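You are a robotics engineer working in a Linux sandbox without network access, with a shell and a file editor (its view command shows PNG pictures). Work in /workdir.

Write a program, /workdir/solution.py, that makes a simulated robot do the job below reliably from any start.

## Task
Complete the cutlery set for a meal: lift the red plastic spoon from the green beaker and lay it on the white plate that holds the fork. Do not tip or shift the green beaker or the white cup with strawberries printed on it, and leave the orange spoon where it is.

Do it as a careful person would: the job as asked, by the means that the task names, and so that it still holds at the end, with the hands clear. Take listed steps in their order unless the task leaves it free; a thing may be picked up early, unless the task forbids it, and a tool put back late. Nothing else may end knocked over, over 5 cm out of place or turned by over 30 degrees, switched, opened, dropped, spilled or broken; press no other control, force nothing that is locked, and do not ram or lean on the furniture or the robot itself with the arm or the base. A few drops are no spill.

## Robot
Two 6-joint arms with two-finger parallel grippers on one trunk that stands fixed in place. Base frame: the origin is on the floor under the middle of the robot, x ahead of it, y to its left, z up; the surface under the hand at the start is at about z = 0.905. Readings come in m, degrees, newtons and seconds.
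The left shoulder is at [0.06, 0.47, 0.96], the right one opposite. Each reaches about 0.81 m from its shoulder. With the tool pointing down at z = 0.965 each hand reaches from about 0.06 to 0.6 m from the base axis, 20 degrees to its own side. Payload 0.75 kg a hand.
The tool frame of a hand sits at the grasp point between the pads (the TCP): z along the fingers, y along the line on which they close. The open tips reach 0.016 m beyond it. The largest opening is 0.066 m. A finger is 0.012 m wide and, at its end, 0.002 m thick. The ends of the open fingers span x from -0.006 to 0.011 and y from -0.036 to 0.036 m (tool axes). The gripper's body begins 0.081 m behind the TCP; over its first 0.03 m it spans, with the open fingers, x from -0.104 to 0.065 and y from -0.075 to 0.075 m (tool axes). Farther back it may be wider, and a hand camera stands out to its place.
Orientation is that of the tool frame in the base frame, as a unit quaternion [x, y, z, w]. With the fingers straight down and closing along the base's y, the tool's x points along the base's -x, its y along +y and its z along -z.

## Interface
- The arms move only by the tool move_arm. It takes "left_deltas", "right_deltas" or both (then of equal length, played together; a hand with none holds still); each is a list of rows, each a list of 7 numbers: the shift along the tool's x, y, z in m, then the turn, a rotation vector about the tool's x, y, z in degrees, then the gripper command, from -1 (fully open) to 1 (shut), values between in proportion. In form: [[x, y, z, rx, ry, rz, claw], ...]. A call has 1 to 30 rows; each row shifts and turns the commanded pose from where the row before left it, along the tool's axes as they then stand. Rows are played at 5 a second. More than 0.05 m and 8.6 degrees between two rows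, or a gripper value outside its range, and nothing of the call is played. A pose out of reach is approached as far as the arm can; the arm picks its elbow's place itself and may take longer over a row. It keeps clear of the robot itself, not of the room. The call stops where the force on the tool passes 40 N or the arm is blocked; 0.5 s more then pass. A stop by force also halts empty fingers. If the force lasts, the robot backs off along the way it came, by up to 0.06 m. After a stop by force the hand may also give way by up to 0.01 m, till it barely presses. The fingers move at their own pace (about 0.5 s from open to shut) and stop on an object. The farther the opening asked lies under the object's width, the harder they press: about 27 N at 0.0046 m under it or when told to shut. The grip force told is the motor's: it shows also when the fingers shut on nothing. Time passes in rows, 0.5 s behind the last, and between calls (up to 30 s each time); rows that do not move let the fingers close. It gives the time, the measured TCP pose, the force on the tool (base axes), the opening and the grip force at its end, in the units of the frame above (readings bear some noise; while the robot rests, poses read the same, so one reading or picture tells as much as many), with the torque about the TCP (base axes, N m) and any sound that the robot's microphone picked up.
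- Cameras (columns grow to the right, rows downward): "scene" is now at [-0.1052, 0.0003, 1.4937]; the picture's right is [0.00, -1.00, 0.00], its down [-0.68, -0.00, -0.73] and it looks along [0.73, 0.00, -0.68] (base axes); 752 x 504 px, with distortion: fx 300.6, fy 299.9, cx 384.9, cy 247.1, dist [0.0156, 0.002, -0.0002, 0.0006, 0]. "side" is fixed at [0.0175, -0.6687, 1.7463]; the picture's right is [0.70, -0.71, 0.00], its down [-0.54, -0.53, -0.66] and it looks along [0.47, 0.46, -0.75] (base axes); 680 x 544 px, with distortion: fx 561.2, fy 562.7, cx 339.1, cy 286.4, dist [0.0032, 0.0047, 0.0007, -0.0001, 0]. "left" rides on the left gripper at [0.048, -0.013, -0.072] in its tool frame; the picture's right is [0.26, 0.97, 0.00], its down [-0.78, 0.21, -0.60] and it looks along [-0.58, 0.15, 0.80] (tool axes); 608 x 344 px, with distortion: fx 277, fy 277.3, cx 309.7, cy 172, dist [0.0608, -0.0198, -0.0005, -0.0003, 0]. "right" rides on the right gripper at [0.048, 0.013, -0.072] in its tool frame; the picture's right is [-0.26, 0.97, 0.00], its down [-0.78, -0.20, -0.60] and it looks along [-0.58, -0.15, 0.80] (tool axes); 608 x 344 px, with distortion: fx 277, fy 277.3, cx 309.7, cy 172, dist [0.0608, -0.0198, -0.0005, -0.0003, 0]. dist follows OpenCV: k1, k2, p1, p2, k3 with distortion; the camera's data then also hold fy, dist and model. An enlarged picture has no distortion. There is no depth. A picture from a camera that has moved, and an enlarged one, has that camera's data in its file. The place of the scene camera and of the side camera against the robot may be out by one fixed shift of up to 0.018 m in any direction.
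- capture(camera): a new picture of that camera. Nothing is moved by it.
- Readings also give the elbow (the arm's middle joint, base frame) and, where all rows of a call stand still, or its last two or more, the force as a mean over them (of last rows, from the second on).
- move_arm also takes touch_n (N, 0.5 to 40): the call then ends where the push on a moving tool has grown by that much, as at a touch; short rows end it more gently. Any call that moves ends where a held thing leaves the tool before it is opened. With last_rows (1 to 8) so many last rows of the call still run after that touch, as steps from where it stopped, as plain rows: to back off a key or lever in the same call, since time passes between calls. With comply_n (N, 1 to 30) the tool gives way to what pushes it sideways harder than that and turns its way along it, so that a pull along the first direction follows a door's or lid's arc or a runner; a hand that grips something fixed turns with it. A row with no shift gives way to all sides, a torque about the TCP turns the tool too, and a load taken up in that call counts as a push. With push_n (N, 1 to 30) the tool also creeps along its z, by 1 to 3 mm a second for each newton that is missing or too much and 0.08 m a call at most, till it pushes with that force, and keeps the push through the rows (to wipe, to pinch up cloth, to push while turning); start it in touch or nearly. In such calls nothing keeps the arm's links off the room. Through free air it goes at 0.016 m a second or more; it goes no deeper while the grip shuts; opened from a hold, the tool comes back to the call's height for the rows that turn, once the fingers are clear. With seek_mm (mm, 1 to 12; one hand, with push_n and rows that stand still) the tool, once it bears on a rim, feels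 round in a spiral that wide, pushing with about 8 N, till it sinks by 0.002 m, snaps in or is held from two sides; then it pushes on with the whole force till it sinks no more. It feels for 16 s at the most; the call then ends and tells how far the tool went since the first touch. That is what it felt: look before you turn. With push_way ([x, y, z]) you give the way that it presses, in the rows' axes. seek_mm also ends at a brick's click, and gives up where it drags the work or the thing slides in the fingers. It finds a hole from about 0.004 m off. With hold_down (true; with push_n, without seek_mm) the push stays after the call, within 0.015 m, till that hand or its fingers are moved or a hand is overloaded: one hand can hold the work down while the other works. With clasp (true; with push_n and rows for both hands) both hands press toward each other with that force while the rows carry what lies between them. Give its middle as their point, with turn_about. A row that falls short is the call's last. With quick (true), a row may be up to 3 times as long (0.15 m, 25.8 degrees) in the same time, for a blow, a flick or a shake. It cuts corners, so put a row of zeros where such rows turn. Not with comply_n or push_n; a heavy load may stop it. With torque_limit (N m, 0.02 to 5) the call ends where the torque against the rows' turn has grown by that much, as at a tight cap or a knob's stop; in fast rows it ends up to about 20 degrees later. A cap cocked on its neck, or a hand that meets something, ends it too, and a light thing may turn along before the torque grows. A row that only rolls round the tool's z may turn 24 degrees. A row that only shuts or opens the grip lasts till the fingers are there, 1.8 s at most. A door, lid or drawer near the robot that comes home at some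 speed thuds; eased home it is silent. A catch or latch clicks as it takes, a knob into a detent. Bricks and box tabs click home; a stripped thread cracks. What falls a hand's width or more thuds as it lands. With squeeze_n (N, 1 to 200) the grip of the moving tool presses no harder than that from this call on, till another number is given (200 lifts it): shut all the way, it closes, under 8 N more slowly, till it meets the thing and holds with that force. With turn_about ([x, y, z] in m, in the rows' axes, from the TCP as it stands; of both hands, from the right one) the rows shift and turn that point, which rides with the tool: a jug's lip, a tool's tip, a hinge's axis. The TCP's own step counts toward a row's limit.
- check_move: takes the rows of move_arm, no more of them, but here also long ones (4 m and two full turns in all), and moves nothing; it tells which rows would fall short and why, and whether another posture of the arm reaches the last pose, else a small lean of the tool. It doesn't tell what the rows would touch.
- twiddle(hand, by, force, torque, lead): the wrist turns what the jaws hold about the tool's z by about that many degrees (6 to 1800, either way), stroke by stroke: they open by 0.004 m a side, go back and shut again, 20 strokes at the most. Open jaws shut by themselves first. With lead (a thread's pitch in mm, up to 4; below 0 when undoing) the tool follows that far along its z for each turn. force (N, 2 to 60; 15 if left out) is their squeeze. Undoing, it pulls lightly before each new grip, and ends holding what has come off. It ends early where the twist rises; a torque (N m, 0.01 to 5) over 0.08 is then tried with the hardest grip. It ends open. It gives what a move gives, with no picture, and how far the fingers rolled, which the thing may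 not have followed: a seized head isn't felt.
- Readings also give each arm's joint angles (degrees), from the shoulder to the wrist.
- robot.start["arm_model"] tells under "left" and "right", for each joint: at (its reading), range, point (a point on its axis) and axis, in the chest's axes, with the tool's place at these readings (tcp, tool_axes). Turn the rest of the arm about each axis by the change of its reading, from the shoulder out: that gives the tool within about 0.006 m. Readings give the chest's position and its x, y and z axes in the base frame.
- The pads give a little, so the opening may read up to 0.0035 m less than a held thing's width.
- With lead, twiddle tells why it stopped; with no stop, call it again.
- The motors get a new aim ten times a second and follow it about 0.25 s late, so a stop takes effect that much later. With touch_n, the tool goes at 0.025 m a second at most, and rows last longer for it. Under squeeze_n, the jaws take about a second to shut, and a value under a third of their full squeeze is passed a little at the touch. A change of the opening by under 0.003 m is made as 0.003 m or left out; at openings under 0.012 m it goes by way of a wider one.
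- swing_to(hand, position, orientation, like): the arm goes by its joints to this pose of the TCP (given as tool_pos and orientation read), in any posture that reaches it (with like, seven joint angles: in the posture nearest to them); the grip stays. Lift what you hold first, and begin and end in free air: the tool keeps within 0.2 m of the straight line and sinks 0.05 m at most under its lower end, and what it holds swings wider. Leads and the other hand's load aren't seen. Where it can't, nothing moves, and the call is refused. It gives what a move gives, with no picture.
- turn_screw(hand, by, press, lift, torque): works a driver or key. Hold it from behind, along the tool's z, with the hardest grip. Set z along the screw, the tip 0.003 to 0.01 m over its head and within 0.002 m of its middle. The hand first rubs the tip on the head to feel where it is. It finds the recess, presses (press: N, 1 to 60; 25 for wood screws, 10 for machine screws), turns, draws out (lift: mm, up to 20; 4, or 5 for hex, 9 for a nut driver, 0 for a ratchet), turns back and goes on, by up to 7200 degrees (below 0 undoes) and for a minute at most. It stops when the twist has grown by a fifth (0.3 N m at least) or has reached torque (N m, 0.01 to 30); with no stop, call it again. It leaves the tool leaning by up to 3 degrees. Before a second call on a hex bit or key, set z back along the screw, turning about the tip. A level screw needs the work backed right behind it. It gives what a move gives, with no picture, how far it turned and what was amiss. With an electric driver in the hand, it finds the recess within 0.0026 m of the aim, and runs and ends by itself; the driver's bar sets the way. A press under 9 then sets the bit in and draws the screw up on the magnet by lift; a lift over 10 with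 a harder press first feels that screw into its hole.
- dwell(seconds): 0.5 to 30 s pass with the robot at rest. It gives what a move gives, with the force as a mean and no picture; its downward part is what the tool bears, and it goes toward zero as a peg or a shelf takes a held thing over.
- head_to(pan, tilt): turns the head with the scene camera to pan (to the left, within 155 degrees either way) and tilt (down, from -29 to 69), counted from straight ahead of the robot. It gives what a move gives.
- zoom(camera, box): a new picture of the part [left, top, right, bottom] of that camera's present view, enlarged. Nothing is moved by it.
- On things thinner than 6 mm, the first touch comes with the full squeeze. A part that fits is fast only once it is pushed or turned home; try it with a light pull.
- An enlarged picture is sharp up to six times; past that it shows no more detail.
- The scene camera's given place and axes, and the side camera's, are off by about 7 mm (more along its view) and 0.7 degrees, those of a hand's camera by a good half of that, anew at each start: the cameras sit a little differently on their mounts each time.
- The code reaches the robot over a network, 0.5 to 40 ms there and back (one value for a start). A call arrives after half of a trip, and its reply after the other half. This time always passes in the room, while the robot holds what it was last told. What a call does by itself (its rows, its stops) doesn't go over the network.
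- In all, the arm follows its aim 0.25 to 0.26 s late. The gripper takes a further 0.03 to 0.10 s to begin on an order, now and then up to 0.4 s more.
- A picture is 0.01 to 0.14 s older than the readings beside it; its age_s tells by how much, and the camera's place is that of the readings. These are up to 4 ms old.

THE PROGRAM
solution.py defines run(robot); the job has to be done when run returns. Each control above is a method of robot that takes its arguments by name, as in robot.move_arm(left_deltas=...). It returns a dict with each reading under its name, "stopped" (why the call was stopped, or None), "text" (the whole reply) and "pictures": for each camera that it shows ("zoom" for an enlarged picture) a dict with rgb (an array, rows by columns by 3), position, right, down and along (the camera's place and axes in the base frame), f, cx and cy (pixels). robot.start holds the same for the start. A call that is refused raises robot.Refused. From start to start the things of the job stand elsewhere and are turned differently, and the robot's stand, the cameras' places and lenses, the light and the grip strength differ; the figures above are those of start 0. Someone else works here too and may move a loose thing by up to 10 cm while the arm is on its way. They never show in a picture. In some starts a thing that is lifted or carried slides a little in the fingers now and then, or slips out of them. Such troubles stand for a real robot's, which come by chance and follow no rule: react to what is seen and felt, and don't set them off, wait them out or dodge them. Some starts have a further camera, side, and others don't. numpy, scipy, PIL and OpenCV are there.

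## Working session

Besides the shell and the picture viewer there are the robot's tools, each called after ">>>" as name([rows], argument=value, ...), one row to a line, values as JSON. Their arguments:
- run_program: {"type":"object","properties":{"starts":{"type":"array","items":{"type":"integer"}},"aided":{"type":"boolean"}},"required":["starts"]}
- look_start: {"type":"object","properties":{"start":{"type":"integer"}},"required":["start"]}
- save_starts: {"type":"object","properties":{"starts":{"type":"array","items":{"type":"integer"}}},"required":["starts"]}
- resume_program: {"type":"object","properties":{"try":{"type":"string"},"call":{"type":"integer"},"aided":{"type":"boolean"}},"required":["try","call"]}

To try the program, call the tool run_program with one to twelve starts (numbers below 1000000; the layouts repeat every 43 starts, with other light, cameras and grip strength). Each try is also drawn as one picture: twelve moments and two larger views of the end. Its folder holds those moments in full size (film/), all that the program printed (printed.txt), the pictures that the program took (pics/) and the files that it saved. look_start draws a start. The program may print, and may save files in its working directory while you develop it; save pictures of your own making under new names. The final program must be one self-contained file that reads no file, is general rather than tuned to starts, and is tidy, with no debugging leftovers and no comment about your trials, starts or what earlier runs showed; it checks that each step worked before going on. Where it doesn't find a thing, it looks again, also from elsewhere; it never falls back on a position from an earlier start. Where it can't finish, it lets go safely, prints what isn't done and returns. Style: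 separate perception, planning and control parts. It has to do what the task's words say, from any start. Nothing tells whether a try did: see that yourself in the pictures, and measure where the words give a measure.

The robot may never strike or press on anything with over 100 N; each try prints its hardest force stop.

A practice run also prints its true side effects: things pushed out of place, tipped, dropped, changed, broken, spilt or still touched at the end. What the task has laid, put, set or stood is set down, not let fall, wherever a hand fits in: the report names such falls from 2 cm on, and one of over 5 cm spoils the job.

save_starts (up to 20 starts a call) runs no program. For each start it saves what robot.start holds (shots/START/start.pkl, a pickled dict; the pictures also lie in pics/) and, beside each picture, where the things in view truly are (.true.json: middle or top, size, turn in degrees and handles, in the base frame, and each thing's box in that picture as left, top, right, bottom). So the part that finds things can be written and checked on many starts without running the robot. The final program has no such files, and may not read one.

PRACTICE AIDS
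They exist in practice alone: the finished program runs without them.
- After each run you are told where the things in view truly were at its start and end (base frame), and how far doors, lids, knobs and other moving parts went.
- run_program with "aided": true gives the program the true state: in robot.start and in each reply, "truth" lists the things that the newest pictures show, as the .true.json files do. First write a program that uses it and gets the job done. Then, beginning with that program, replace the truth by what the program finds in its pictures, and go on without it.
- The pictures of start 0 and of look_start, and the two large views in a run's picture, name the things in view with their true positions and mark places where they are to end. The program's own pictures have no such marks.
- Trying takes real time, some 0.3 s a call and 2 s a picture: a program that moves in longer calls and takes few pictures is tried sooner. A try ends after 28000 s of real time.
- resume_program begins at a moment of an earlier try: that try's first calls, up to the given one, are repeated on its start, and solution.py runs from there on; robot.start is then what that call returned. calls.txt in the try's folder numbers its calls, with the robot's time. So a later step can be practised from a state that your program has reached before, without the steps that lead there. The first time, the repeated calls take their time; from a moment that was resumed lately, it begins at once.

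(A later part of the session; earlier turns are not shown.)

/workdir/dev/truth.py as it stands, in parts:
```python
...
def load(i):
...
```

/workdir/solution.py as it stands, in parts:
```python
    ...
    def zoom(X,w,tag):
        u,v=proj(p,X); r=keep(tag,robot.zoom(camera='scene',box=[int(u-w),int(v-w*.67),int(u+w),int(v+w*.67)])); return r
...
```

```bash
cd /workdir; ls runs/004_start0 runs/004_start0/pics | head -100; head -30 runs/004_start0/printed.txt | cut -c1-900; head -20 runs/004_start0/calls.txt | cut -c1-200
```

```text
runs/004_start0:
calls.txt
film
film.png
log.pkl
pics
printed.txt
solution.py

runs/004_start0/pics:
000_left.json
000_left.png
000_right.json
000_right.png
000_scene.json
000_scene.png
000_side.json
000_side.png
004_scene.json
004_scene.png
005_zoom.json
005_zoom.png
006_zoom.json
006_zoom.png
008_right.json
008_right.png
009_zoom.json
009_zoom.png
011_right.json
011_right.png
012_zoom.json
012_zoom.png
015_right.json
015_right.png
016_zoom.json
016_zoom.png
018_right.json
018_right.png
019_zoom.json
019_zoom.png
023_right.json
023_right.png
024_zoom.json
024_zoom.png
026_right.json
026_right.png
027_zoom.json
027_zoom.png
029_right.json
029_right.png
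030_zoom.json
030_zoom.png
/workdir/runs/004_start0 ['.link', 'solution.py', 'printed.txt', 'pics']
['stopped', 'text', 'time_s', 'left_tool_pos', 'left_orientation', 'left_contact_force', 'left_moment', 'left_opening', 'left_finger_force', 'left_joint angles', 'left_elbow', 'right_tool_pos', 'right_orientation', 'right_contact_force', 'right_moment', 'right_opening', 'right_finger_force', 'right_joint angles', 'right_elbow', 'chest position', 'chest axes', 'head pan, tilt', 'truth', 'pictures', 'arm_model'] ['Refused', 'start']
[0.3521, -0.6898, 1.0911] [0.001, 1.0, 0.009, -0.015] 0.9 []
[0.3521, -0.6899, 1.0911] [0.001, 1.0, 0.009, -0.015] 1.8 []
time_s: 1.8
left_tool_pos: [0.3025, 0.184, 1.1048]
left_orientation: [0.0, 1.0, 0.003, -0.004]
left_contact_force: [-3.2, 0.8, -2.3]
left_mean force: [-1.93, 1.15, -2.22]
left_moment: [-0.06, -0.15, 0.01]
left_opening: 0.0661
left_finger_force: 0.1
left_joint angles: [49.6, 4.2, 0.0, 76.3, 0.3, 100.1, 49.5]
left_elbow: [0.113, 0.408, 1.2551]
right_tool_pos: [0.3521, -0.6899, 1.0911]
right_orientation: [0.001, 1.0, 0.009, -0.015]
right_contact_force: [0.1, 1.5, -0.7]
right_mean force: [-0.31, 0.72, 0.28]
right_moment: [-0.03, 0.19, -0.04]
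right_opening: 0.0661
right_finger_force: 0.1
right_joint angles: [-36.9, 2.9, 0.0, 80.5, -0.2, 98.7, -36.9]
right_elbow: [0.1201, -0.5149, 1.257]
right joints allow a turn about the tool's z of: [210.0, -130.0]
chest position: [0.0001, -0.0001, 0.9602]
chest axes: [[1.0, 0.0, 0.0], [0.0, 1.0, 0.0], [0.0, 0.0, 1.0]]
head pan, tilt: [0.2, 43.2]
2.9 []
6.05 times; it has an f, cx and cy of its own {'position': array([-0.1023, -0.0091,  1.4996]), 'right': array([-0.0866, -0.9962,  0.    ]), 'down': array([-0.6395,  0.0556, -0.7668]), 'along': array([ 0.7639, -0.0664, -0.6419]), 'f': 1819.8, 'cx': 345.1, 'cy': 243.3, 'age_s': 0.04, 'rgb': (503, 752, 3)}
(0.35, -0.2, 1.2) (40, 90, 40) -> [ 0.002   0.0003 -0.0051] [ 0.3  0.5 -0.1] [42.8, 18.7, 0.0, 36.9, 0.1, 125.1, 42.6] 5.2 None [-18.0, -16.8, -22.7]
1 0.9 s move_arm
2 1.8 s move_arm
3 2.9 s head_to
4 2.9 s capture
5 2.9 s zoom
6 2.9 s zoom
7 5.2 s swing_to
8 5.2 s capture
9 5.2 s zoom
10 7.8 s swing_to
11 7.8 s capture
12 7.8 s zoom
13 9.6 s swing_to
14 9.6 s capture
15 9.7 s zoom
16 12.2 s swing_to
17 12.2 s capture
18 12.2 s zoom
19 14.7 s swing_to
20 14.7 s capture
```

View /workdir/runs/004_start0/film.png

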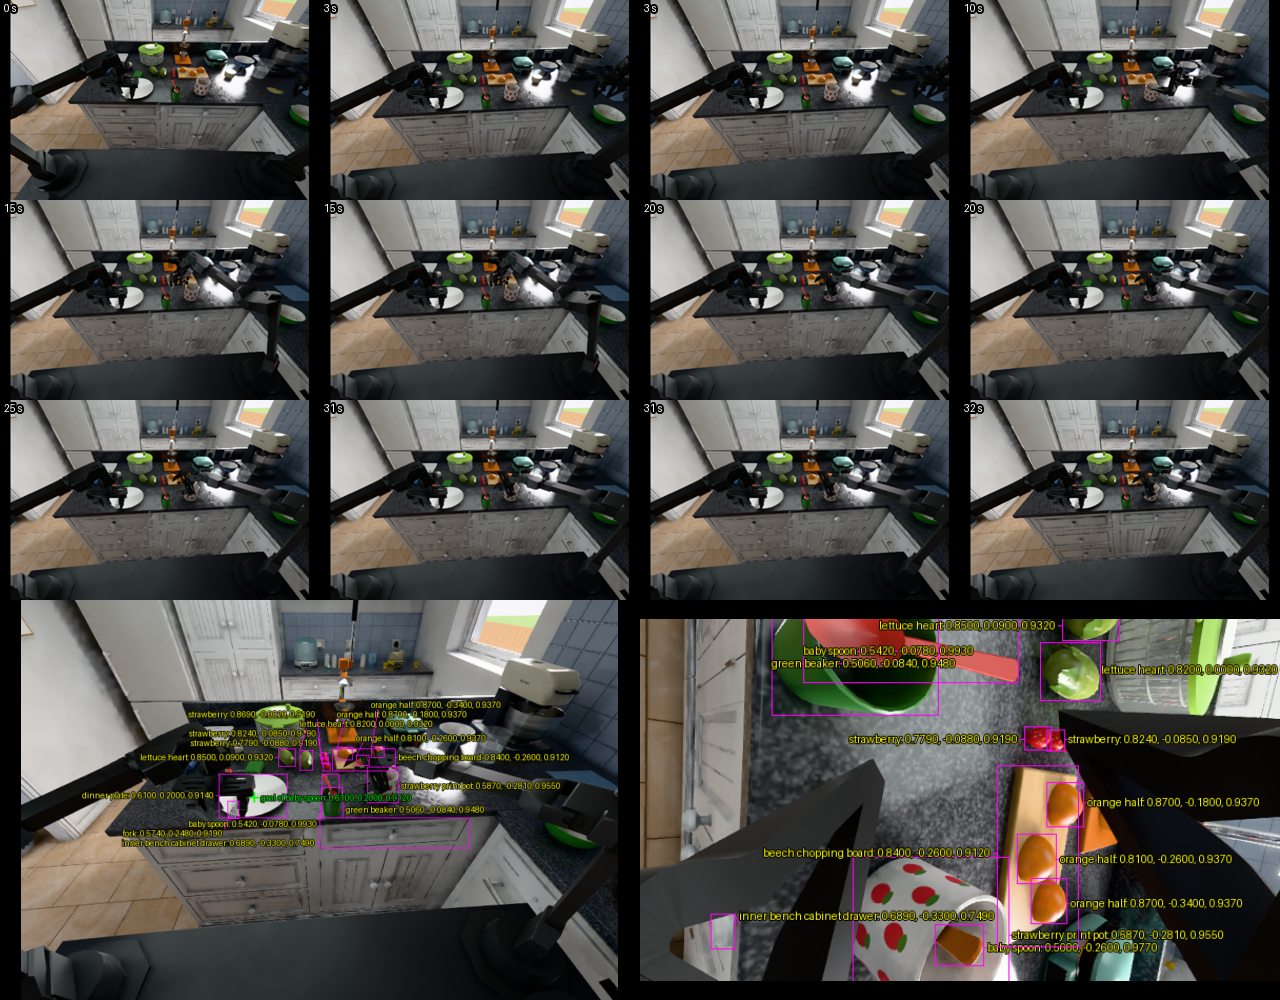

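```bash
cd /workdir; cat > dev/tile.py <<'E'
import sys,cv2,numpy as np
out=sys.argv[1]; nc=int(sys.argv[2]); sc=float(sys.argv[3]); ims=[]
for f in sys.argv[4:]:
    im=cv2.imread(f); im=cv2.resize(im,None,fx=sc,fy=sc,interpolation=cv2.INTER_AREA if sc<1 else cv2.INTER_CUBIC)
    cv2.putText(im,'/'.join(f.split('/')[-3:]).replace('/pics','')[-34:],(4,14),0,0.45,(0,255,255),1); ims.append(im)
H=max(i.shape[0] for i in ims);W=max(i.shape[1] for i in ims)
ims=[cv2.copyMakeBorder(i,0,H-i.shape[0],0,W-i.shape[1],0) for i in ims]
while len(ims)%nc: ims.append(ims[0]*0)
cv2.imwrite(out,np.vstack([np.hstack(ims[k:k+nc]) for k in range(0,len(ims),nc)]))
E
P=runs/004_start0/pics; python3 dev/tile.py dev/m1.png 2 1 $P/005_zoom.png $P/006_zoom.png $P/009_zoom.png $P/012_zoom.png $P/016_zoom.png $P/019_zoom.png; python3 dev/tile.py dev/m2.png 2 1 $P/024_right.png $P/026_right.png $P/029_right.png $P/018_right.png 2>/dev/null || python3 dev/tile.py dev/m2.png 2 1 $P/023_right.png $P/026_right.png $P/029_right.png $P/018_right.png
```

```text
(no output)
```

View /workdir/dev/m1.png

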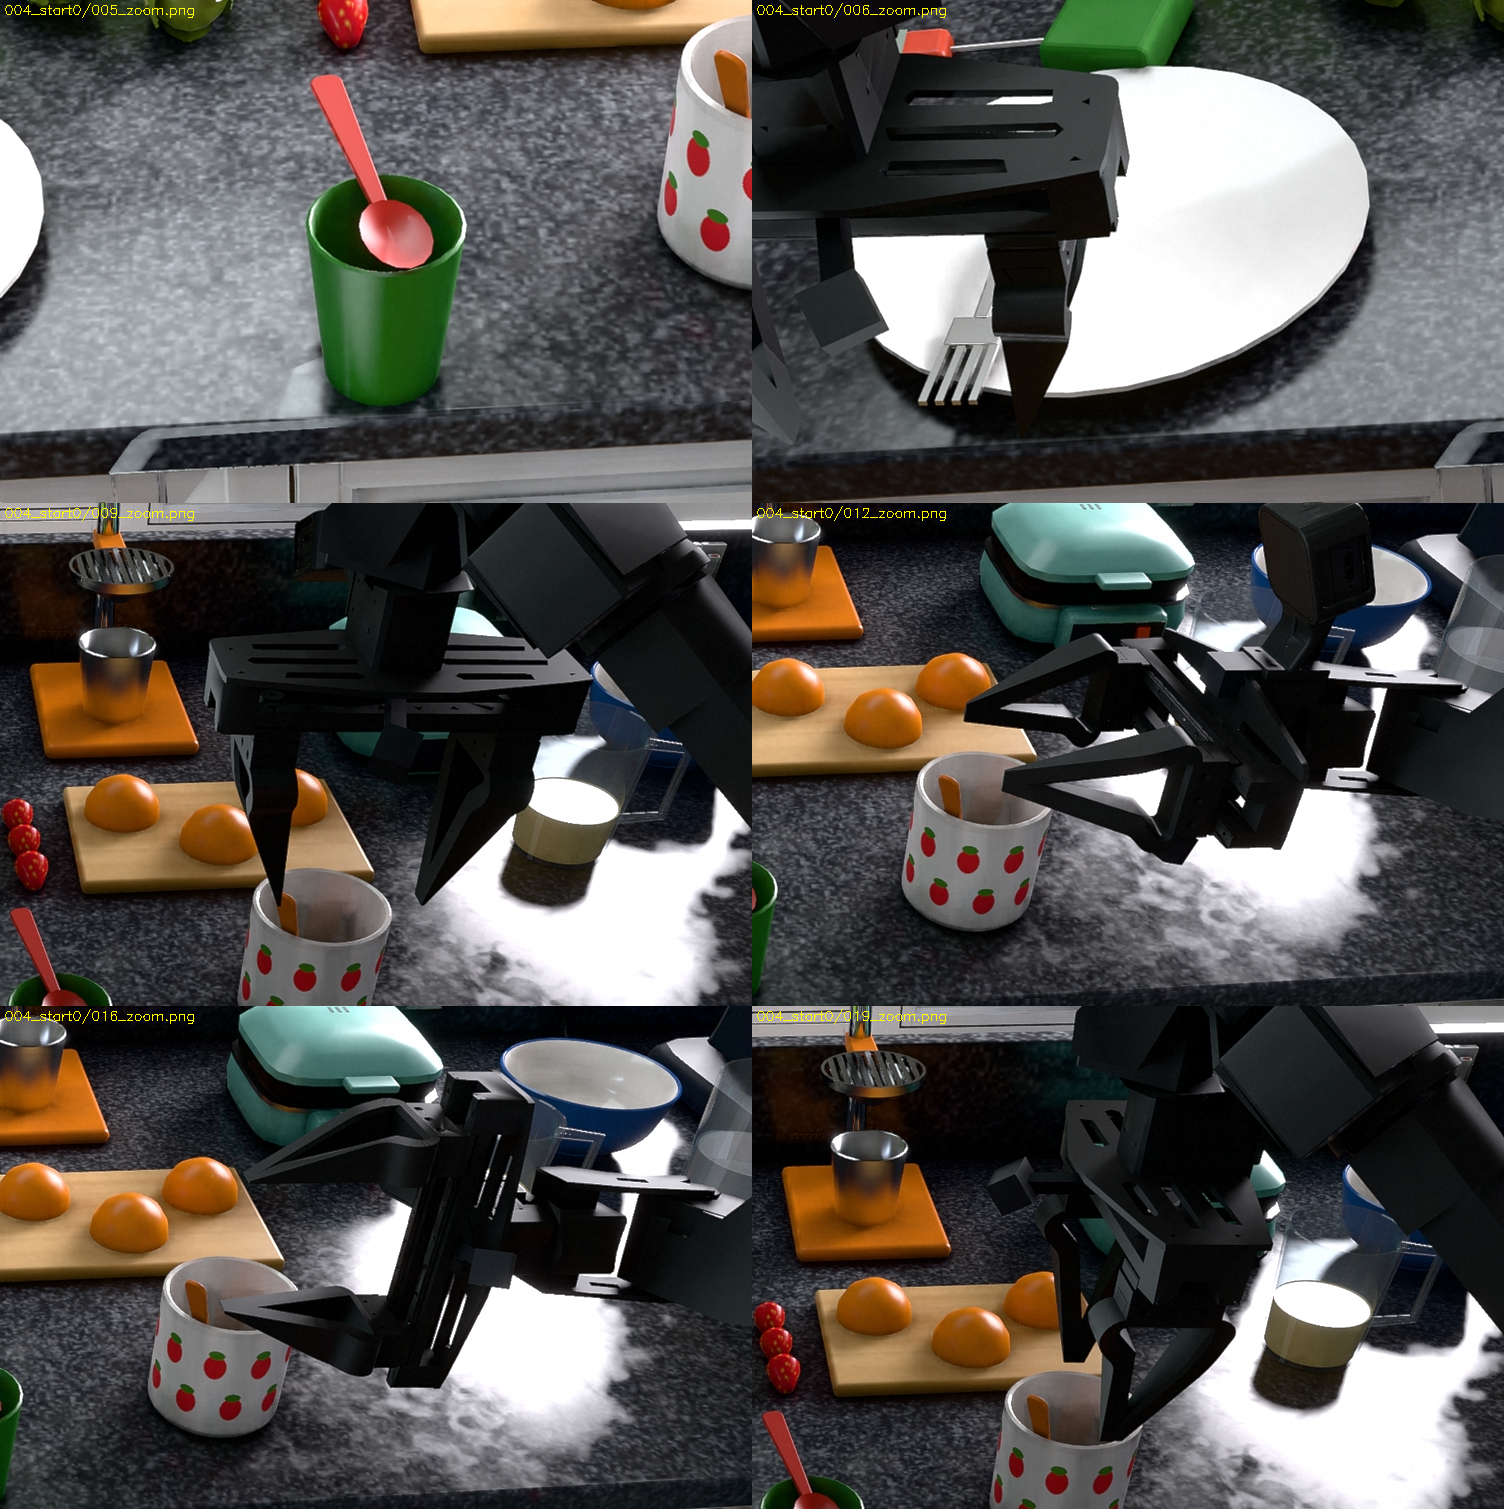

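View /workdir/dev/m2.png

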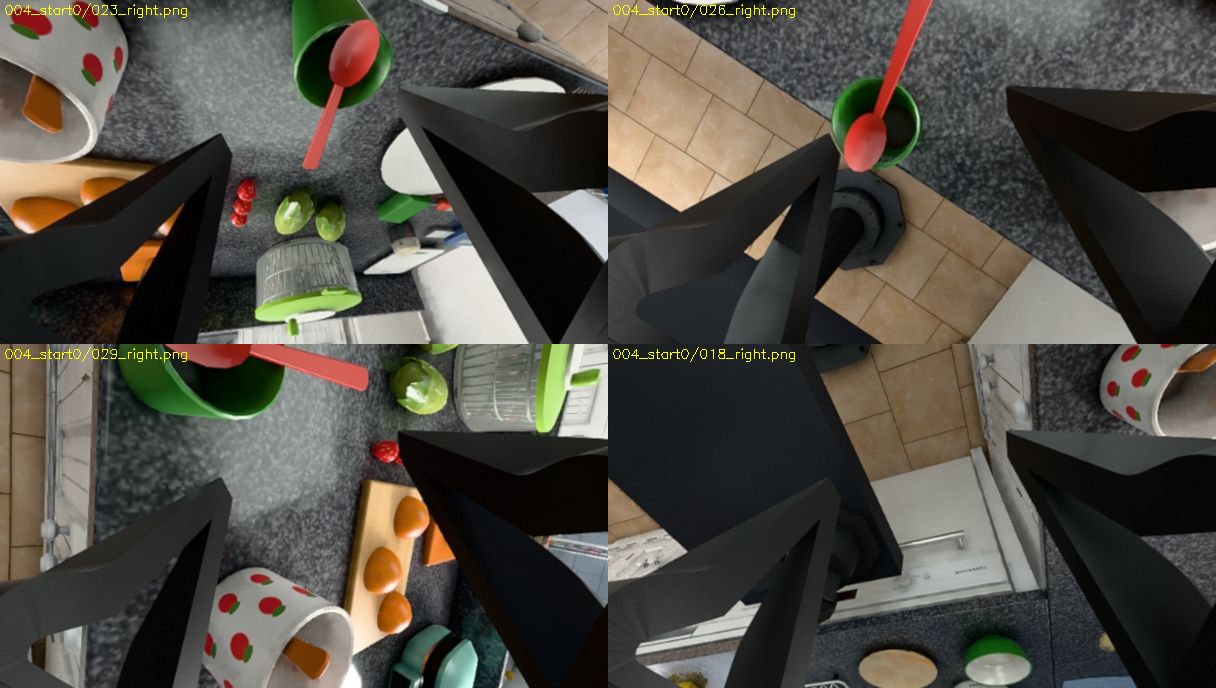

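```bash
cd /workdir; cat > dev/e1.py <<'E'
import pickle,numpy as np,cv2,sys
from scipy.spatial.transform import Rotation as Rot
from scipy.optimize import least_squares
L=pickle.load(open('runs/004_start0/log.pkl','rb'))
def proj(p,X,pos=None,R=None):
    R=np.array([p['right'],p['down'],p['along']]) if R is None else R
    pos=p['position'] if pos is None else pos
    K=np.array([[p['f'],0,p['cx']],[0,p.get('fy',p['f']),p['cy']],[0,0,1]])
    return cv2.projectPoints((np.atleast_2d(X)-pos)@R.T,np.zeros(3),np.zeros(3),K,np.array(p.get('dist',np.zeros(5)),float))[0][:,0]
for tag,r in L:
    if tag!='cap': continue
    p=r['pictures']['right']
    print(r['right_tool_pos'],r['right_joint angles'])
    Rt=Rot.from_quat(r['right_orientation']); print(' cam in tool',Rt.inv().apply(p['position']-np.array(r['right_tool_pos'])).round(4), Rt.inv().apply(p['along']).round(3))
    tr=r['truth']; tr=tr['things'] if isinstance(tr,dict) else tr
    for t in tr:
        if 'box' in t and 'size' in t:
            b=t['box']; print('   ',t['name'],t['size'],b,((b[0]+b[2])/2,(b[1]+b[3])/2),proj(p,np.array(t['centre'])).round(0))
E
python3 dev/e1.py | tail -50
```

```text
Traceback (most recent call last):
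  File "/workdir/dev/e1.py", line 13, in <module>
    print(r['right_tool_pos'],r['right_joint angles'])
          ~^^^^^^^^^^^^^^^^^^
KeyError: 'right_tool_pos'
```

```bash
cd /workdir; python3 - <<'E'
import pickle
L=pickle.load(open('runs/004_start0/log.pkl','rb'))
for tag,r in L[:12]: print(tag,[k for k in r if not k.startswith('left')][:9], repr(r['text'][:60]))
E
sed -i "s/    if tag!='cap': continue/    if 'right_tool_pos' in r: last=r\n    if tag!='cap': continue\n    r={**last,**r}/" dev/e1.py;  python3 dev/e1.py | tail -42
```

```text
start ['stopped', 'text', 'time_s', 'right_tool_pos', 'right_orientation', 'right_contact_force', 'right_moment', 'right_opening', 'right_finger_force'] 'time_s: 0.0\nleft_tool_pos: [0.3028, 0.1843, 1.1047]\nleft_ori'
zero ['stopped', 'text', 'time_s', 'right_tool_pos', 'right_orientation', 'right_contact_force', 'right_mean force', 'right_moment', 'right_opening'] 'time_s: 0.9\nleft_tool_pos: [0.3024, 0.1839, 1.1047]\nleft_ori'
zero ['stopped', 'text', 'time_s', 'right_tool_pos', 'right_orientation', 'right_contact_force', 'right_mean force', 'right_moment', 'right_opening'] 'time_s: 1.8\nleft_tool_pos: [0.3025, 0.184, 1.1048]\nleft_orie'
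head ['stopped', 'text', 'time_s', 'right_tool_pos', 'right_orientation', 'right_contact_force', 'right_moment', 'right_opening', 'right_finger_force'] 'time_s: 2.9\nleft_tool_pos: [0.303, 0.1844, 1.1049]\nleft_orie'
zoom_spoon ['stopped', 'text', '6.05 times; it has an f, cx and cy of its own', 'truth', 'pictures'] '6.05 times; it has an f, cx and cy of its own'
zoom_plate ['stopped', 'text', '6.05 times; it has an f, cx and cy of its own', 'truth', 'pictures'] '6.05 times; it has an f, cx and cy of its own'
swing ['stopped', 'text', 'time_s', 'right_tool_pos', 'right_orientation', 'right_contact_force', 'right_moment', 'right_opening', 'right_finger_force'] 'time_s: 5.2\nleft_tool_pos: [0.303, 0.1844, 1.105]\nleft_orien'
cap ['stopped', 'text', 'taken', 'truth', 'pictures'] 'taken'
zoom_grip ['stopped', 'text', '3.97 times; it has an f, cx and cy of its own', 'truth', 'pictures'] '3.97 times; it has an f, cx and cy of its own'
swing ['stopped', 'text', 'time_s', 'right_tool_pos', 'right_orientation', 'right_contact_force', 'right_moment', 'right_opening', 'right_finger_force'] 'time_s: 7.8\nleft_tool_pos: [0.303, 0.1843, 1.1052]\nleft_orie'
cap ['stopped', 'text', 'taken', 'truth', 'pictures'] 'taken'
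zoom_grip ['stopped', 'text', '3.93 times; it has an f, cx and cy of its own', 'truth', 'pictures'] '3.93 times; it has an f, cx and cy of its own'
[0.352, -0.1997, 1.1949] [42.8, 18.7, 0.0, 36.9, 0.1, 125.1, 42.6]
 cam in tool [ 0.049   0.0128 -0.0725] [-0.576 -0.154  0.803]
[0.3551, -0.1976, 1.1885] [13.7, -8.3, 0.0, 112.6, 92.3, 77.2, -102.8]
 cam in tool [ 0.0484  0.0133 -0.0726] [-0.577 -0.153  0.802]
[0.3557, -0.1981, 1.189] [13.7, -8.5, 0.0, 112.8, 92.6, 76.8, -13.5]
 cam in tool [ 0.0488  0.0128 -0.0725] [-0.577 -0.154  0.802]
[0.3513, -0.1997, 1.1953] [42.7, 18.9, 0.0, 36.5, 0.4, 125.5, 132.6]
 cam in tool [ 0.048   0.0126 -0.0723] [-0.576 -0.155  0.803]
[0.479, -0.1385, 1.0975] [38.1, 24.3, 0.0, 50.8, 0.6, 85.4, -1.7]
 cam in tool [ 0.0491  0.0129 -0.0726] [-0.577 -0.152  0.802]
[0.519, -0.1296, 1.1108] [35.9, 26.6, 0.0, 47.0, 2.0, 77.6, 165.7]
 cam in tool [ 0.0482  0.0128 -0.0725] [-0.577 -0.153  0.802]
[0.5032, -0.1471, 1.0583] [34.6, 9.1, 0.0, 91.1, 7.9, 32.7, 80.0]
 cam in tool [ 0.0487  0.0125 -0.073 ] [-0.577 -0.153  0.803]
```

```bash
cd /workdir; python3 - <<'E'
import pickle
L=pickle.load(open('runs/004_start0/log.pkl','rb'))
for tag,r in L[-24:-12]: print(tag, str(r.get('truth'))[:500])
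E
```

```text
cap [{'name': 'baby spoon', 'centre': [0.542, -0.078, 0.993], 'size': [0.026, 0.147, 0.006], 'yaw': 100.0, 'tilt': 0, 'foot_top_z': [0.99, 0.996]}, {'name': 'dinner plate', 'centre': [0.61, 0.2, 0.914], 'size': [0.25, 0.25, 0.019], 'yaw': 90.0, 'tilt': 0, 'foot_top_z': [0.905, 0.924]}, {'name': 'green beaker', 'centre': [0.506, -0.084, 0.948], 'size': [0.07, 0.067, 0.085], 'yaw': 100.0, 'tilt': 0, 'foot_top_z': [0.905, 0.99]}, {'name': 'strawberry print pot', 'centre': [0.587, -0.281, 0.955], 'size'
zoom_grip [{'name': 'baby spoon', 'centre': [0.542, -0.078, 0.993], 'size': [0.026, 0.147, 0.006], 'yaw': 100.0, 'tilt': 0, 'foot_top_z': [0.99, 0.996]}, {'name': 'dinner plate', 'centre': [0.61, 0.2, 0.914], 'size': [0.25, 0.25, 0.019], 'yaw': 90.0, 'tilt': 0, 'foot_top_z': [0.905, 0.924]}, {'name': 'green beaker', 'centre': [0.506, -0.084, 0.948], 'size': [0.07, 0.067, 0.085], 'yaw': 100.0, 'tilt': 0, 'foot_top_z': [0.905, 0.99]}, {'name': 'strawberry print pot', 'centre': [0.587, -0.281, 0.955], 'size'
swing [{'name': 'baby spoon', 'centre': [0.542, -0.078, 0.993], 'size': [0.026, 0.147, 0.006], 'yaw': 100.0, 'tilt': 0, 'foot_top_z': [0.99, 0.996]}, {'name': 'dinner plate', 'centre': [0.61, 0.2, 0.914], 'size': [0.25, 0.25, 0.019], 'yaw': 90.0, 'tilt': 0, 'foot_top_z': [0.905, 0.924]}, {'name': 'green beaker', 'centre': [0.506, -0.084, 0.948], 'size': [0.07, 0.067, 0.085], 'yaw': 100.0, 'tilt': 0, 'foot_top_z': [0.905, 0.99]}, {'name': 'strawberry print pot', 'centre': [0.587, -0.281, 0.955], 'size'
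cap [{'name': 'baby spoon', 'centre': [0.542, -0.078, 0.993], 'size': [0.026, 0.147, 0.006], 'yaw': 100.0, 'tilt': 0, 'foot_top_z': [0.99, 0.996]}, {'name': 'dinner plate', 'centre': [0.61, 0.2, 0.914], 'size': [0.25, 0.25, 0.019], 'yaw': 90.0, 'tilt': 0, 'foot_top_z': [0.905, 0.924]}, {'name': 'green beaker', 'centre': [0.506, -0.084, 0.948], 'size': [0.07, 0.067, 0.085], 'yaw': 100.0, 'tilt': 0, 'foot_top_z': [0.905, 0.99]}, {'name': 'strawberry print pot', 'centre': [0.587, -0.281, 0.955], 'size'
zoom_grip [{'name': 'baby spoon', 'centre': [0.542, -0.078, 0.993], 'size': [0.026, 0.147, 0.006], 'yaw': 100.0, 'tilt': 0, 'foot_top_z': [0.99, 0.996]}, {'name': 'dinner plate', 'centre': [0.61, 0.2, 0.914], 'size': [0.25, 0.25, 0.019], 'yaw': 90.0, 'tilt': 0, 'foot_top_z': [0.905, 0.924]}, {'name': 'green beaker', 'centre': [0.506, -0.084, 0.948], 'size': [0.07, 0.067, 0.085], 'yaw': 100.0, 'tilt': 0, 'foot_top_z': [0.905, 0.99]}, {'name': 'strawberry print pot', 'centre': [0.587, -0.281, 0.955], 'size'
swing [{'name': 'baby spoon', 'centre': [0.542, -0.078, 0.993], 'size': [0.026, 0.147, 0.006], 'yaw': 100.0, 'tilt': 0, 'foot_top_z': [0.99, 0.996]}, {'name': 'dinner plate', 'centre': [0.61, 0.2, 0.914], 'size': [0.25, 0.25, 0.019], 'yaw': 90.0, 'tilt': 0, 'foot_top_z': [0.905, 0.924]}, {'name': 'green beaker', 'centre': [0.506, -0.084, 0.948], 'size': [0.07, 0.067, 0.085], 'yaw': 100.0, 'tilt': 0, 'foot_top_z': [0.905, 0.99]}, {'name': 'strawberry print pot', 'centre': [0.587, -0.281, 0.955], 'size'
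cap [{'name': 'baby spoon', 'centre': [0.542, -0.078, 0.993], 'size': [0.026, 0.147, 0.006], 'yaw': 100.0, 'tilt': 0, 'foot_top_z': [0.99, 0.996]}, {'name': 'dinner plate', 'centre': [0.61, 0.2, 0.914], 'size': [0.25, 0.25, 0.019], 'yaw': 90.0, 'tilt': 0, 'foot_top_z': [0.905, 0.924]}, {'name': 'green beaker', 'centre': [0.506, -0.084, 0.948], 'size': [0.07, 0.067, 0.085], 'yaw': 100.0, 'tilt': 0, 'foot_top_z': [0.905, 0.99]}, {'name': 'strawberry print pot', 'centre': [0.587, -0.281, 0.955], 'size'
zoom_grip [{'name': 'baby spoon', 'centre': [0.542, -0.078, 0.993], 'size': [0.026, 0.147, 0.006], 'yaw': 100.0, 'tilt': 0, 'foot_top_z': [0.99, 0.996]}, {'name': 'dinner plate', 'centre': [0.61, 0.2, 0.914], 'size': [0.25, 0.25, 0.019], 'yaw': 90.0, 'tilt': 0, 'foot_top_z': [0.905, 0.924]}, {'name': 'green beaker', 'centre': [0.506, -0.084, 0.948], 'size': [0.07, 0.067, 0.085], 'yaw': 100.0, 'tilt': 0, 'foot_top_z': [0.905, 0.99]}, {'name': 'strawberry print pot', 'centre': [0.587, -0.281, 0.955], 'size'
step [{'name': 'baby spoon', 'centre': [0.542, -0.078, 0.993], 'size': [0.026, 0.147, 0.006], 'yaw': 100.0, 'tilt': 0, 'foot_top_z': [0.99, 0.996]}, {'name': 'dinner plate', 'centre': [0.61, 0.2, 0.914], 'size': [0.25, 0.25, 0.019], 'yaw': 90.0, 'tilt': 0, 'foot_top_z': [0.905, 0.924]}, {'name': 'green beaker', 'centre': [0.506, -0.084, 0.948], 'size': [0.07, 0.067, 0.085], 'yaw': 100.0, 'tilt': 0, 'foot_top_z': [0.905, 0.99]}, {'name': 'strawberry print pot', 'centre': [0.587, -0.281, 0.955], 'size'
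step [{'name': 'baby spoon', 'centre': [0.542, -0.078, 0.993], 'size': [0.026, 0.147, 0.006], 'yaw': 100.0, 'tilt': 0, 'foot_top_z': [0.99, 0.996]}, {'name': 'dinner plate', 'centre': [0.61, 0.2, 0.914], 'size': [0.25, 0.25, 0.019], 'yaw': 90.0, 'tilt': 0, 'foot_top_z': [0.905, 0.924]}, {'name': 'green beaker', 'centre': [0.506, -0.084, 0.948], 'size': [0.07, 0.067, 0.085], 'yaw': 100.0, 'tilt': 0, 'foot_top_z': [0.905, 0.99]}, {'name': 'strawberry print pot', 'centre': [0.587, -0.281, 0.955], 'size'
step [{'name': 'baby spoon', 'centre': [0.542, -0.078, 0.993], 'size': [0.026, 0.147, 0.006], 'yaw': 100.0, 'tilt': 0, 'foot_top_z': [0.99, 0.996]}, {'name': 'dinner plate', 'centre': [0.61, 0.2, 0.914], 'size': [0.25, 0.25, 0.019], 'yaw': 90.0, 'tilt': 0, 'foot_top_z': [0.905, 0.924]}, {'name': 'green beaker', 'centre': [0.506, -0.084, 0.948], 'size': [0.07, 0.067, 0.085], 'yaw': 100.0, 'tilt': 0, 'foot_top_z': [0.905, 0.99]}, {'name': 'strawberry print pot', 'centre': [0.587, -0.281, 0.955], 'size'
step [{'name': 'baby spoon', 'centre': [0.542, -0.078, 0.993], 'size': [0.026, 0.147, 0.006], 'yaw': 100.0, 'tilt': 0, 'foot_top_z': [0.99, 0.996]}, {'name': 'dinner plate', 'centre': [0.61, 0.2, 0.914], 'size': [0.25, 0.25, 0.019], 'yaw': 90.0, 'tilt': 0, 'foot_top_z': [0.905, 0.924]}, {'name': 'green beaker', 'centre': [0.506, -0.084, 0.948], 'size': [0.07, 0.067, 0.085], 'yaw': 100.0, 'tilt': 0, 'foot_top_z': [0.905, 0.99]}, {'name': 'strawberry print pot', 'centre': [0.587, -0.281, 0.955], 'size'
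```

```bash
cd /workdir; cat > dev/e2.py <<'E'
import pickle,numpy as np,cv2,itertools
from scipy.spatial.transform import Rotation as Rot
from scipy.optimize import least_squares
L=pickle.load(open('runs/004_start0/log.pkl','rb'))
def proj(p,X):
    d=np.atleast_2d(X)-p['position']; z=d@p['along']
    return np.stack([p['cx']+p['f']*(d@p['right'])/z,p['cy']+p['f']*(d@p['down'])/z],1)
def box(x,y,z): return np.array(list(itertools.product(x,y,z)))
def finger(s,o=.033):
    return np.vstack([box((-.004,.008),(s*o,s*(o+.002)),(.016,)),box((-.032,.022),(s*o,s*(o+.026)),(-.05,)),box((-.018,.012),(s*o,s*(o+.026)),(-.081,))])
parts=[finger(1),finger(-1),box((-.03,.03),(-.075,.075),(-.081,-.111)),box((.038,.065),(0,.028),(-.06,-.09)),box((-.11,-.06),(-.022,.022),(-.09,-.135)),box((-.025,.025),(-.02,.02),(-.11,-.2))]
ims=[]
for tag,r in L:
    if 'right_tool_pos' in r: last=r
    if tag!='zoom_grip': continue
    p=r['pictures']['zoom']; im=(255*(p['rgb'][:,:,::-1]/255.)**.5).astype(np.uint8).copy()
    R=Rot.from_quat(last['right_orientation']); P=np.array(last['right_tool_pos'])
    for q in parts:
        uv=proj(p,R.apply(q)+P); cv2.polylines(im,[cv2.convexHull(uv.astype(np.int32))],True,(0,255,255),1)
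    ims.append(im[:500,:740])
cv2.imwrite('dev/m1.png',np.vstack([np.hstack(ims[0:2]),np.hstack(ims[2:4]),np.hstack(ims[5:7])]))
E
python3 dev/e2.py
```

```text
(no output)
```

View /workdir/dev/m1.png

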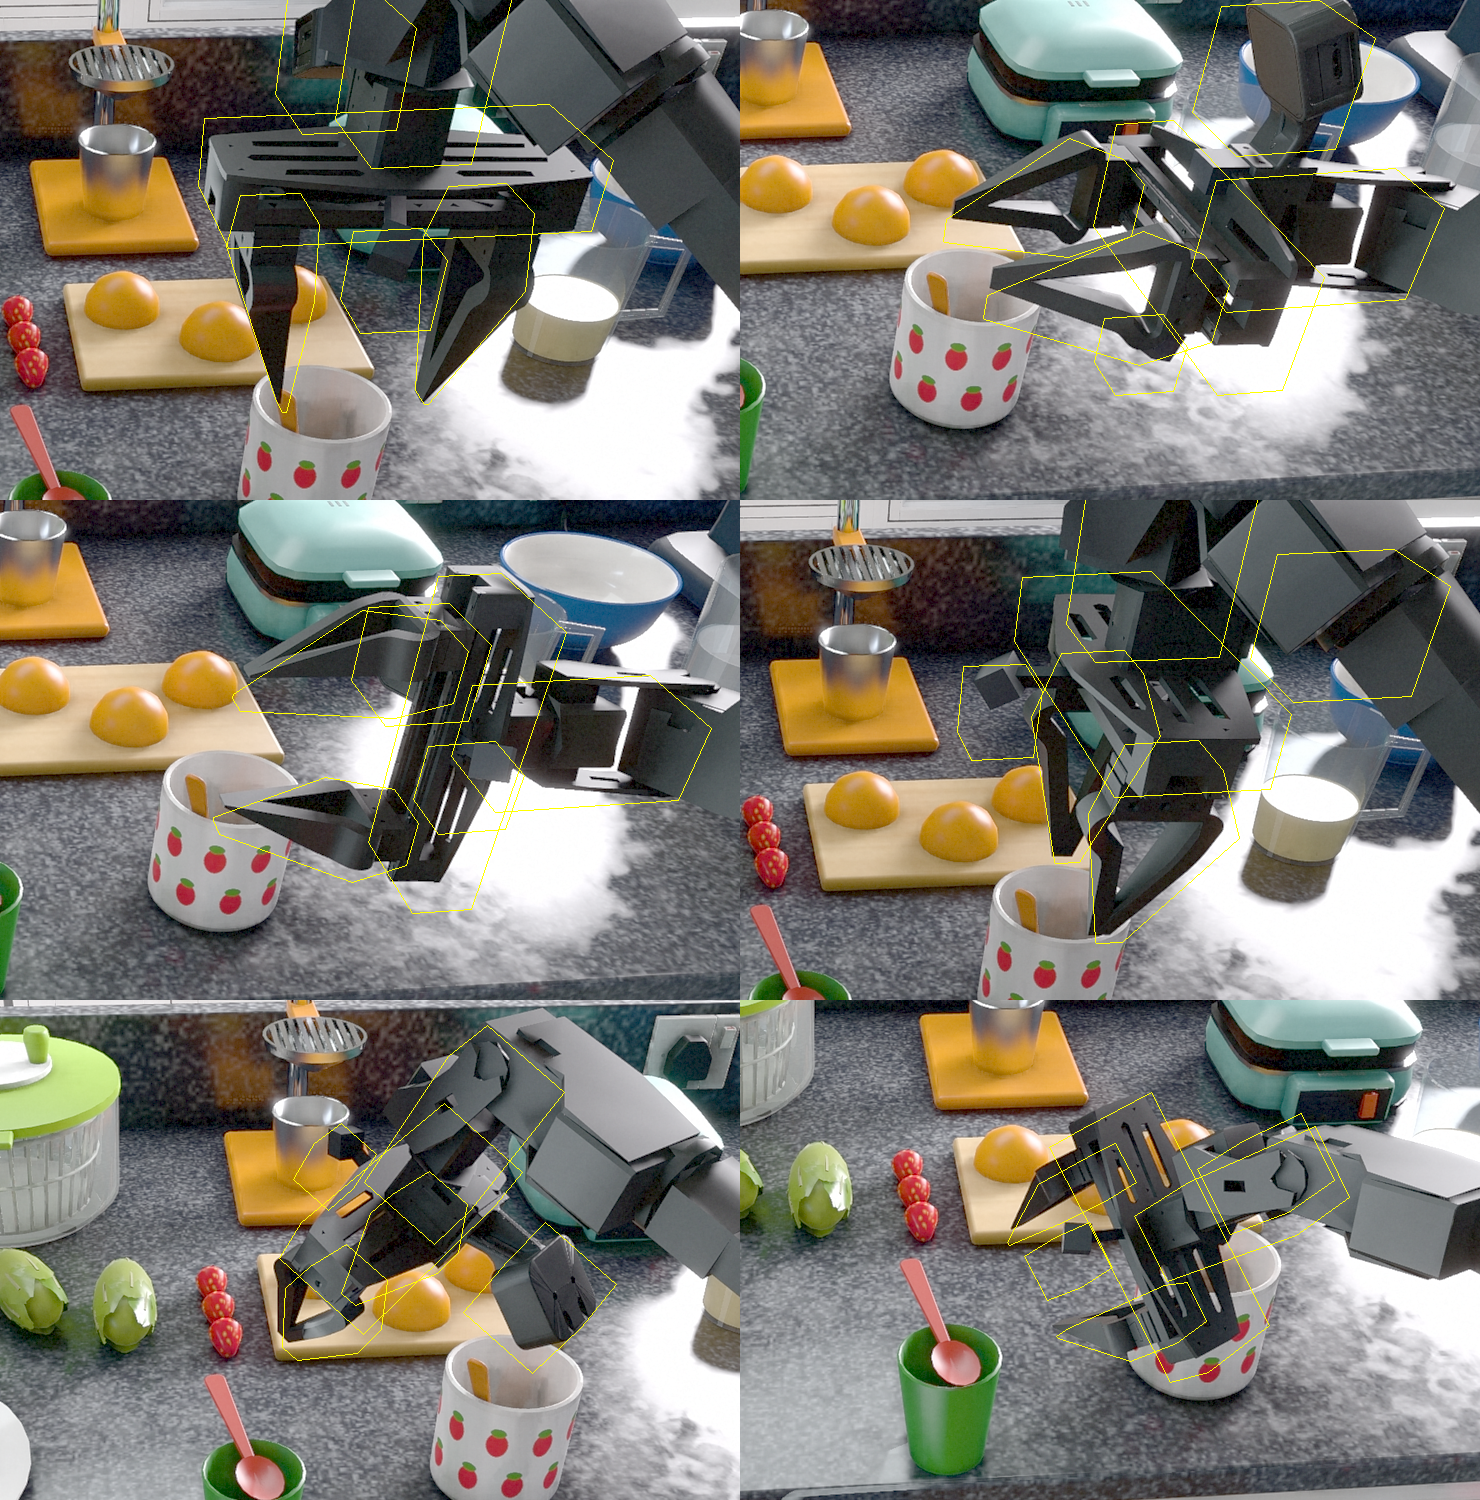

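```bash
cd /workdir; cat > dev/kin.py <<'E'
import numpy as np
from scipy.spatial.transform import Rotation as Rot
def rot_z(a):
    c,s=np.cos(a),np.sin(a); return np.array([[c,-s,0],[s,c,0],[0,0,1.]])
def rot_y(a):
    c,s=np.cos(a),np.sin(a); return np.array([[c,0,s],[0,1.,0],[-s,0,c]])
class Kin:
    def __init__(s,side):
        s.side=side; s.sign=1 if side=='right' else -1
        s.sh=np.array([.06,-.47*s.sign,.9602]); s.l1=np.hypot(.0595,.3); s.o1=np.arctan2(.0595,.3); s.l2=.3; s.l3=.1998
    def read(s,r):
        a=r[s.side+'_joint angles']; return np.radians([s.sign*a[0],a[1],a[3],s.sign*a[4],a[5],s.sign*a[6]])
    def like(s,q):
        q=np.degrees(q); return [s.sign*q[0],q[1],0,q[2],s.sign*q[3],q[4],s.sign*q[5]]
    def fk(s,q):
        B=rot_z(q[0]); e=s.sh+B@rot_y(q[1]+s.o1)[:,2]*s.l1; F=B@rot_y(q[1]+q[2]); w=e+F[:,2]*s.l2
        R=F@rot_z(q[3])@rot_y(q[4])@rot_z(q[5]); return w+R[:,2]*s.l3,R
    def ik(s,p,R):
        w=p-R[:,2]*s.l3-s.sh; d=np.linalg.norm(w)
        if d>s.l1+s.l2-1e-4: return None
        a=np.arctan2(np.hypot(w[0],w[1]),w[2]); h=np.arctan2(w[1],w[0])
        u=a-np.arccos((s.l1**2+d*d-s.l2**2)/(2*s.l1*d)); f=a+np.arccos((s.l2**2+d*d-s.l1**2)/(2*s.l2*d))
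        M=(rot_z(h)@rot_y(f)).T@R
        return np.array([h,u-s.o1,f-u+s.o1,np.arctan2(M[1,2],M[0,2]),np.arccos(np.clip(M[2,2],-1,1)),np.arctan2(M[2,1],-M[2,0])])
E
cat > dev/ex2.py <<'E'
import pickle
LOG=[]
def ori(head,pitch,roll): return Rot.from_euler('ZYZ',[head,90+pitch,roll],degrees=True).as_matrix()
class H:
    def __init__(s,robot,side):
        s.robot=robot; s.k=Kin(side); s.side=side; s.claw=-1
    def swing(s,q):
        p,R=s.k.fk(q); s.r=s.robot.swing_to(hand=s.side,position=list(p),orientation=list(Rot.from_matrix(R).as_quat()),like=s.k.like(q)); s.q=np.array(q); s.log('swing')
    def log(s,tag): LOG.append((tag,s.side,s.q.copy(),s.r))
    def move(s,q,tag='move'):
        n=1
        while True:
            P=[s.k.fk(s.q+(q-s.q)*t) for t in np.linspace(0,1,n+1)]
            rows=[list(a[1].T@(b[0]-a[0]))+list(Rot.from_matrix(a[1].T@b[1]).as_rotvec(degrees=True))+[s.claw] for a,b in zip(P,P[1:])]
            A=np.array(rows)
            if np.linalg.norm(A[:,:3],axis=1).max()<.03 and np.linalg.norm(A[:,3:6],axis=1).max()<8: break
            n+=1
        for i in range(0,n,30): s.r=s.robot.move_arm(**{s.side+'_deltas':rows[i:i+30]})
        s.q=np.array(q); s.log(tag)
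    def settle(s,q,n=3):
        for _ in range(n): s.move(s.q+q-s.k.read(s.r),'settle')
    def cap(s,zoom=None):
        r=s.robot.capture(camera=s.side); LOG.append(('cap',s.side,s.q.copy(),{**s.r,**r}))
        if zoom is not None:
            p=r['pictures'][s.side]; d=zoom-p['position']; u,v=p['cx']+p['f']*d@p['right']/(d@p['along']), p['cy']+p['f']*d@p['down']/(d@p['along'])
            u=np.clip(u,160,448); v=np.clip(v,91,253)
            r=s.robot.zoom(camera=s.side,box=[int(u-160),int(v-90),int(u+160),int(v+90)]); LOG.append(('zoom',s.side,s.q.copy(),{**s.r,**r}))
def run(robot):
    rng=np.random.default_rng(1)
    T={}
    r=robot.start
    hands={s:H(robot,s) for s in ('left','right')}
    home={}
    for s,h in hands.items():
        home[s]=np.radians([-5*h.k.sign,-10,65,0,105,0]); h.swing(home[s])
    r=robot.head_to(pan=0,tilt=40); r=robot.capture(camera='scene'); LOG.append(('scene',None,None,r))
    for t in r['truth']: T[t['name'] if t['name']!='baby spoon' else ('red' if t['tilt']<30 else 'orange')]=t
    c=np.array(T['red']['centre']); p=r['pictures']['scene']
    for X in (c-[0,0,.02],np.array(T['dinner plate']['centre']),np.array(T['strawberry print pot']['centre'])):
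        d=X-p['position']; u,v=p['cx']+p['f']*d@p['right']/(d@p['along']), p['cy']+p['f']*d@p['down']/(d@p['along'])
        LOG.append(('szoom',None,None,robot.zoom(camera='scene',box=[int(u-63),int(v-42),int(u+63),int(v+42)])))
    for s,h in hands.items():
        n=0
        for _ in range(4000):
            if n>=9: break
            b=np.degrees(np.arctan2(*(c-h.k.sh)[1::-1]))
            R=ori(b+rng.uniform(-35,35),rng.uniform(25,85),rng.uniform(-160,160))
            al=R@np.array([-.58,-.15*h.k.sign,.8]); cam=c-[0,0,.015]-al*rng.uniform(.17,.24)+R@np.array([-.02,0,-.015]); P=cam-R@np.array([.048,.013*h.k.sign,-.072])
            low=min((P+R@np.array(x))[2] for x in [(0,.035,.016),(0,-.035,.016),(-.11,0,-.09),(.065,0,-.07),(0,.075,-.08),(0,-.075,-.08)])
            q=h.k.ik(P,R)
            if low<1.075 or q is None or q[2]<np.radians(35) or not .35<q[4]<2 or abs(q[3])>2 or abs(q[5])>2.8: continue
            n+=1
            up=h.q.copy(); up[1]-=.15; h.move(up); up=q.copy(); up[1]-=.15; h.move(up); h.move(q); h.settle(q); h.cap(c-[0,0,.015] if n%3==0 else None)
        up=h.q.copy(); up[1]-=.2; h.move(up); h.move(home[s])
    pickle.dump(LOG,open('log.pkl','wb'))
E
cat dev/kin.py dev/ex2.py > solution.py; python3 - <<'E'
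import sys; sys.path.insert(0,'dev')
from kin import *; from truth import *
for i in (0,1,2):
    s,T=load(i)
    for h in ('left','right'):
        k=Kin(h); q=k.read(s); p,R=k.fk(q); print((p-s[h+'_tool_pos']).round(4),(Rot.from_matrix(R).inv()*Rot.from_quat(s[h+'_orientation'])).as_rotvec(degrees=True).round(2),np.abs(k.ik(p,R)-q).max()<1e-6, k.fk(np.radians([-5*k.sign,-10,65,0,105,0]))[0].round(3))
E
```

```text
[ 0.0001 -0.0002  0.0001] [ 0.05 -0.01 -0.02] True [0.379 0.498 1.25 ]
[-0.0004  0.      0.0005] [-0.04  0.03  0.09] True [ 0.379 -0.498  1.25 ]
[0.0002 0.0003 0.0002] [ 0.01 -0.07 -0.02] True [0.379 0.498 1.25 ]
[ 0.0001 -0.0002  0.0004] [-0.06  0.04 -0.03] True [ 0.379 -0.498  1.25 ]
[-0.0002  0.      0.0006] [-0.16  0.08 -0.1 ] True [0.379 0.498 1.25 ]
[ 0.0001 -0.0001  0.0003] [ 0.04 -0.02  0.01] True [ 0.379 -0.498  1.25 ]
```

>>> run_program(starts=[7,0], aided=true)

```text
start 7: the program ran to its end; ended at 191 s after 149 calls; force stops 1, the hardest at 40 N; side effects: none; picture: runs/005_start7/film.png
truly, at the start (base frame, m): baby spoon middle [0.429, 0.003, 0.993], turned -82.0 degrees; dinner plate middle [0.56, 0.2, 0.914], turned 90.0 degrees; green beaker middle [0.466, 0.008, 0.948], turned -82.0 degrees; strawberry print pot middle [0.537, -0.244, 0.955], turned -55.0 degrees; used green bowl middle [0.29, -0.81, 0.936], turned 130.0 degrees; fork middle [0.524, 0.248, 0.919], turned 89.0 degrees; batter jug middle [0.756, -0.6, 0.965], turned -100.0 degrees; used side plate middle [0.04, -0.85, 0.914], turned 130.0 degrees; measuring jug middle [0.742, -0.82, 0.975], turned 150.0 degrees; baby spoon middle [0.514, -0.26, 0.977], turned -55.0 degrees
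truly, at the end (base frame, m): baby spoon middle [0.429, 0.002, 0.993], turned -82.0 degrees; dinner plate middle [0.56, 0.2, 0.914], turned 90.0 degrees; green beaker middle [0.466, 0.008, 0.948], turned -81.0 degrees; strawberry print pot middle [0.537, -0.244, 0.955], turned -55.0 degrees; fork middle [0.524, 0.248, 0.919], turned 89.0 degrees; baby spoon middle [0.514, -0.26, 0.977], turned -55.0 degrees; thermometer power button middle [0.717, 0.386, 0.924], slid to -0.0 (shut 0.0, open 0.003); probe thermometer middle [0.726, 0.3, 0.913], turned -174.0 degrees; used green bowl middle [0.29, -0.81, 0.936], turned 130.0 degrees
truly, parts that move: top end bench drawer slides from 0 (shut) to 380 (open) mm: 0 at the start, 0 to 0 on the way, 0 at the end; thermometer power button slides from 0 (shut) to 3 (open) mm: -0 at the start, -0 to -0 on the way, -0 at the end; label maker print button slides from 0 (shut) to 3 (open) mm: -0 at the start, -0 to -0 on the way, -0 at the end

start 0: the program ran to its end; ended at 140 s after 118 calls; force stops 0; side effects: none; picture: runs/005_start0/film.png
truly, at the start (base frame, m): baby spoon middle [0.542, -0.078, 0.993], turned 100.0 degrees; dinner plate middle [0.61, 0.2, 0.914], turned 90.0 degrees; green beaker middle [0.506, -0.084, 0.948], turned 100.0 degrees; strawberry print pot middle [0.587, -0.281, 0.955], turned -137.0 degrees; used green bowl middle [0.34, -0.81, 0.936], turned 130.0 degrees; fork middle [0.574, 0.248, 0.919], turned 89.0 degrees; dishwasher power button middle [0.212, -0.69, 0.771], slid to -0.0 (shut 0.0, open 0.002)
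truly, at the end (base frame, m): baby spoon middle [0.542, -0.078, 0.993], turned 100.0 degrees; dinner plate middle [0.61, 0.2, 0.914], turned 90.0 degrees; green beaker middle [0.506, -0.084, 0.948], turned 100.0 degrees; strawberry print pot middle [0.587, -0.281, 0.955], turned -137.0 degrees; baby spoon middle [0.568, -0.26, 0.977], turned -137.0 degrees; used green bowl middle [0.34, -0.81, 0.936], turned 130.0 degrees; fork middle [0.574, 0.248, 0.919], turned 89.0 degrees
truly, parts that move: dishwasher power button slides from 0 (shut) to 2 (open) mm: -0 at the start, -0 to -0 on the way, -0 at the end; inner bench cabinet drawer slides from 0 (shut) to 380 (open) mm: 0 at the start, 0 to 0 on the way, 0 at the end
```

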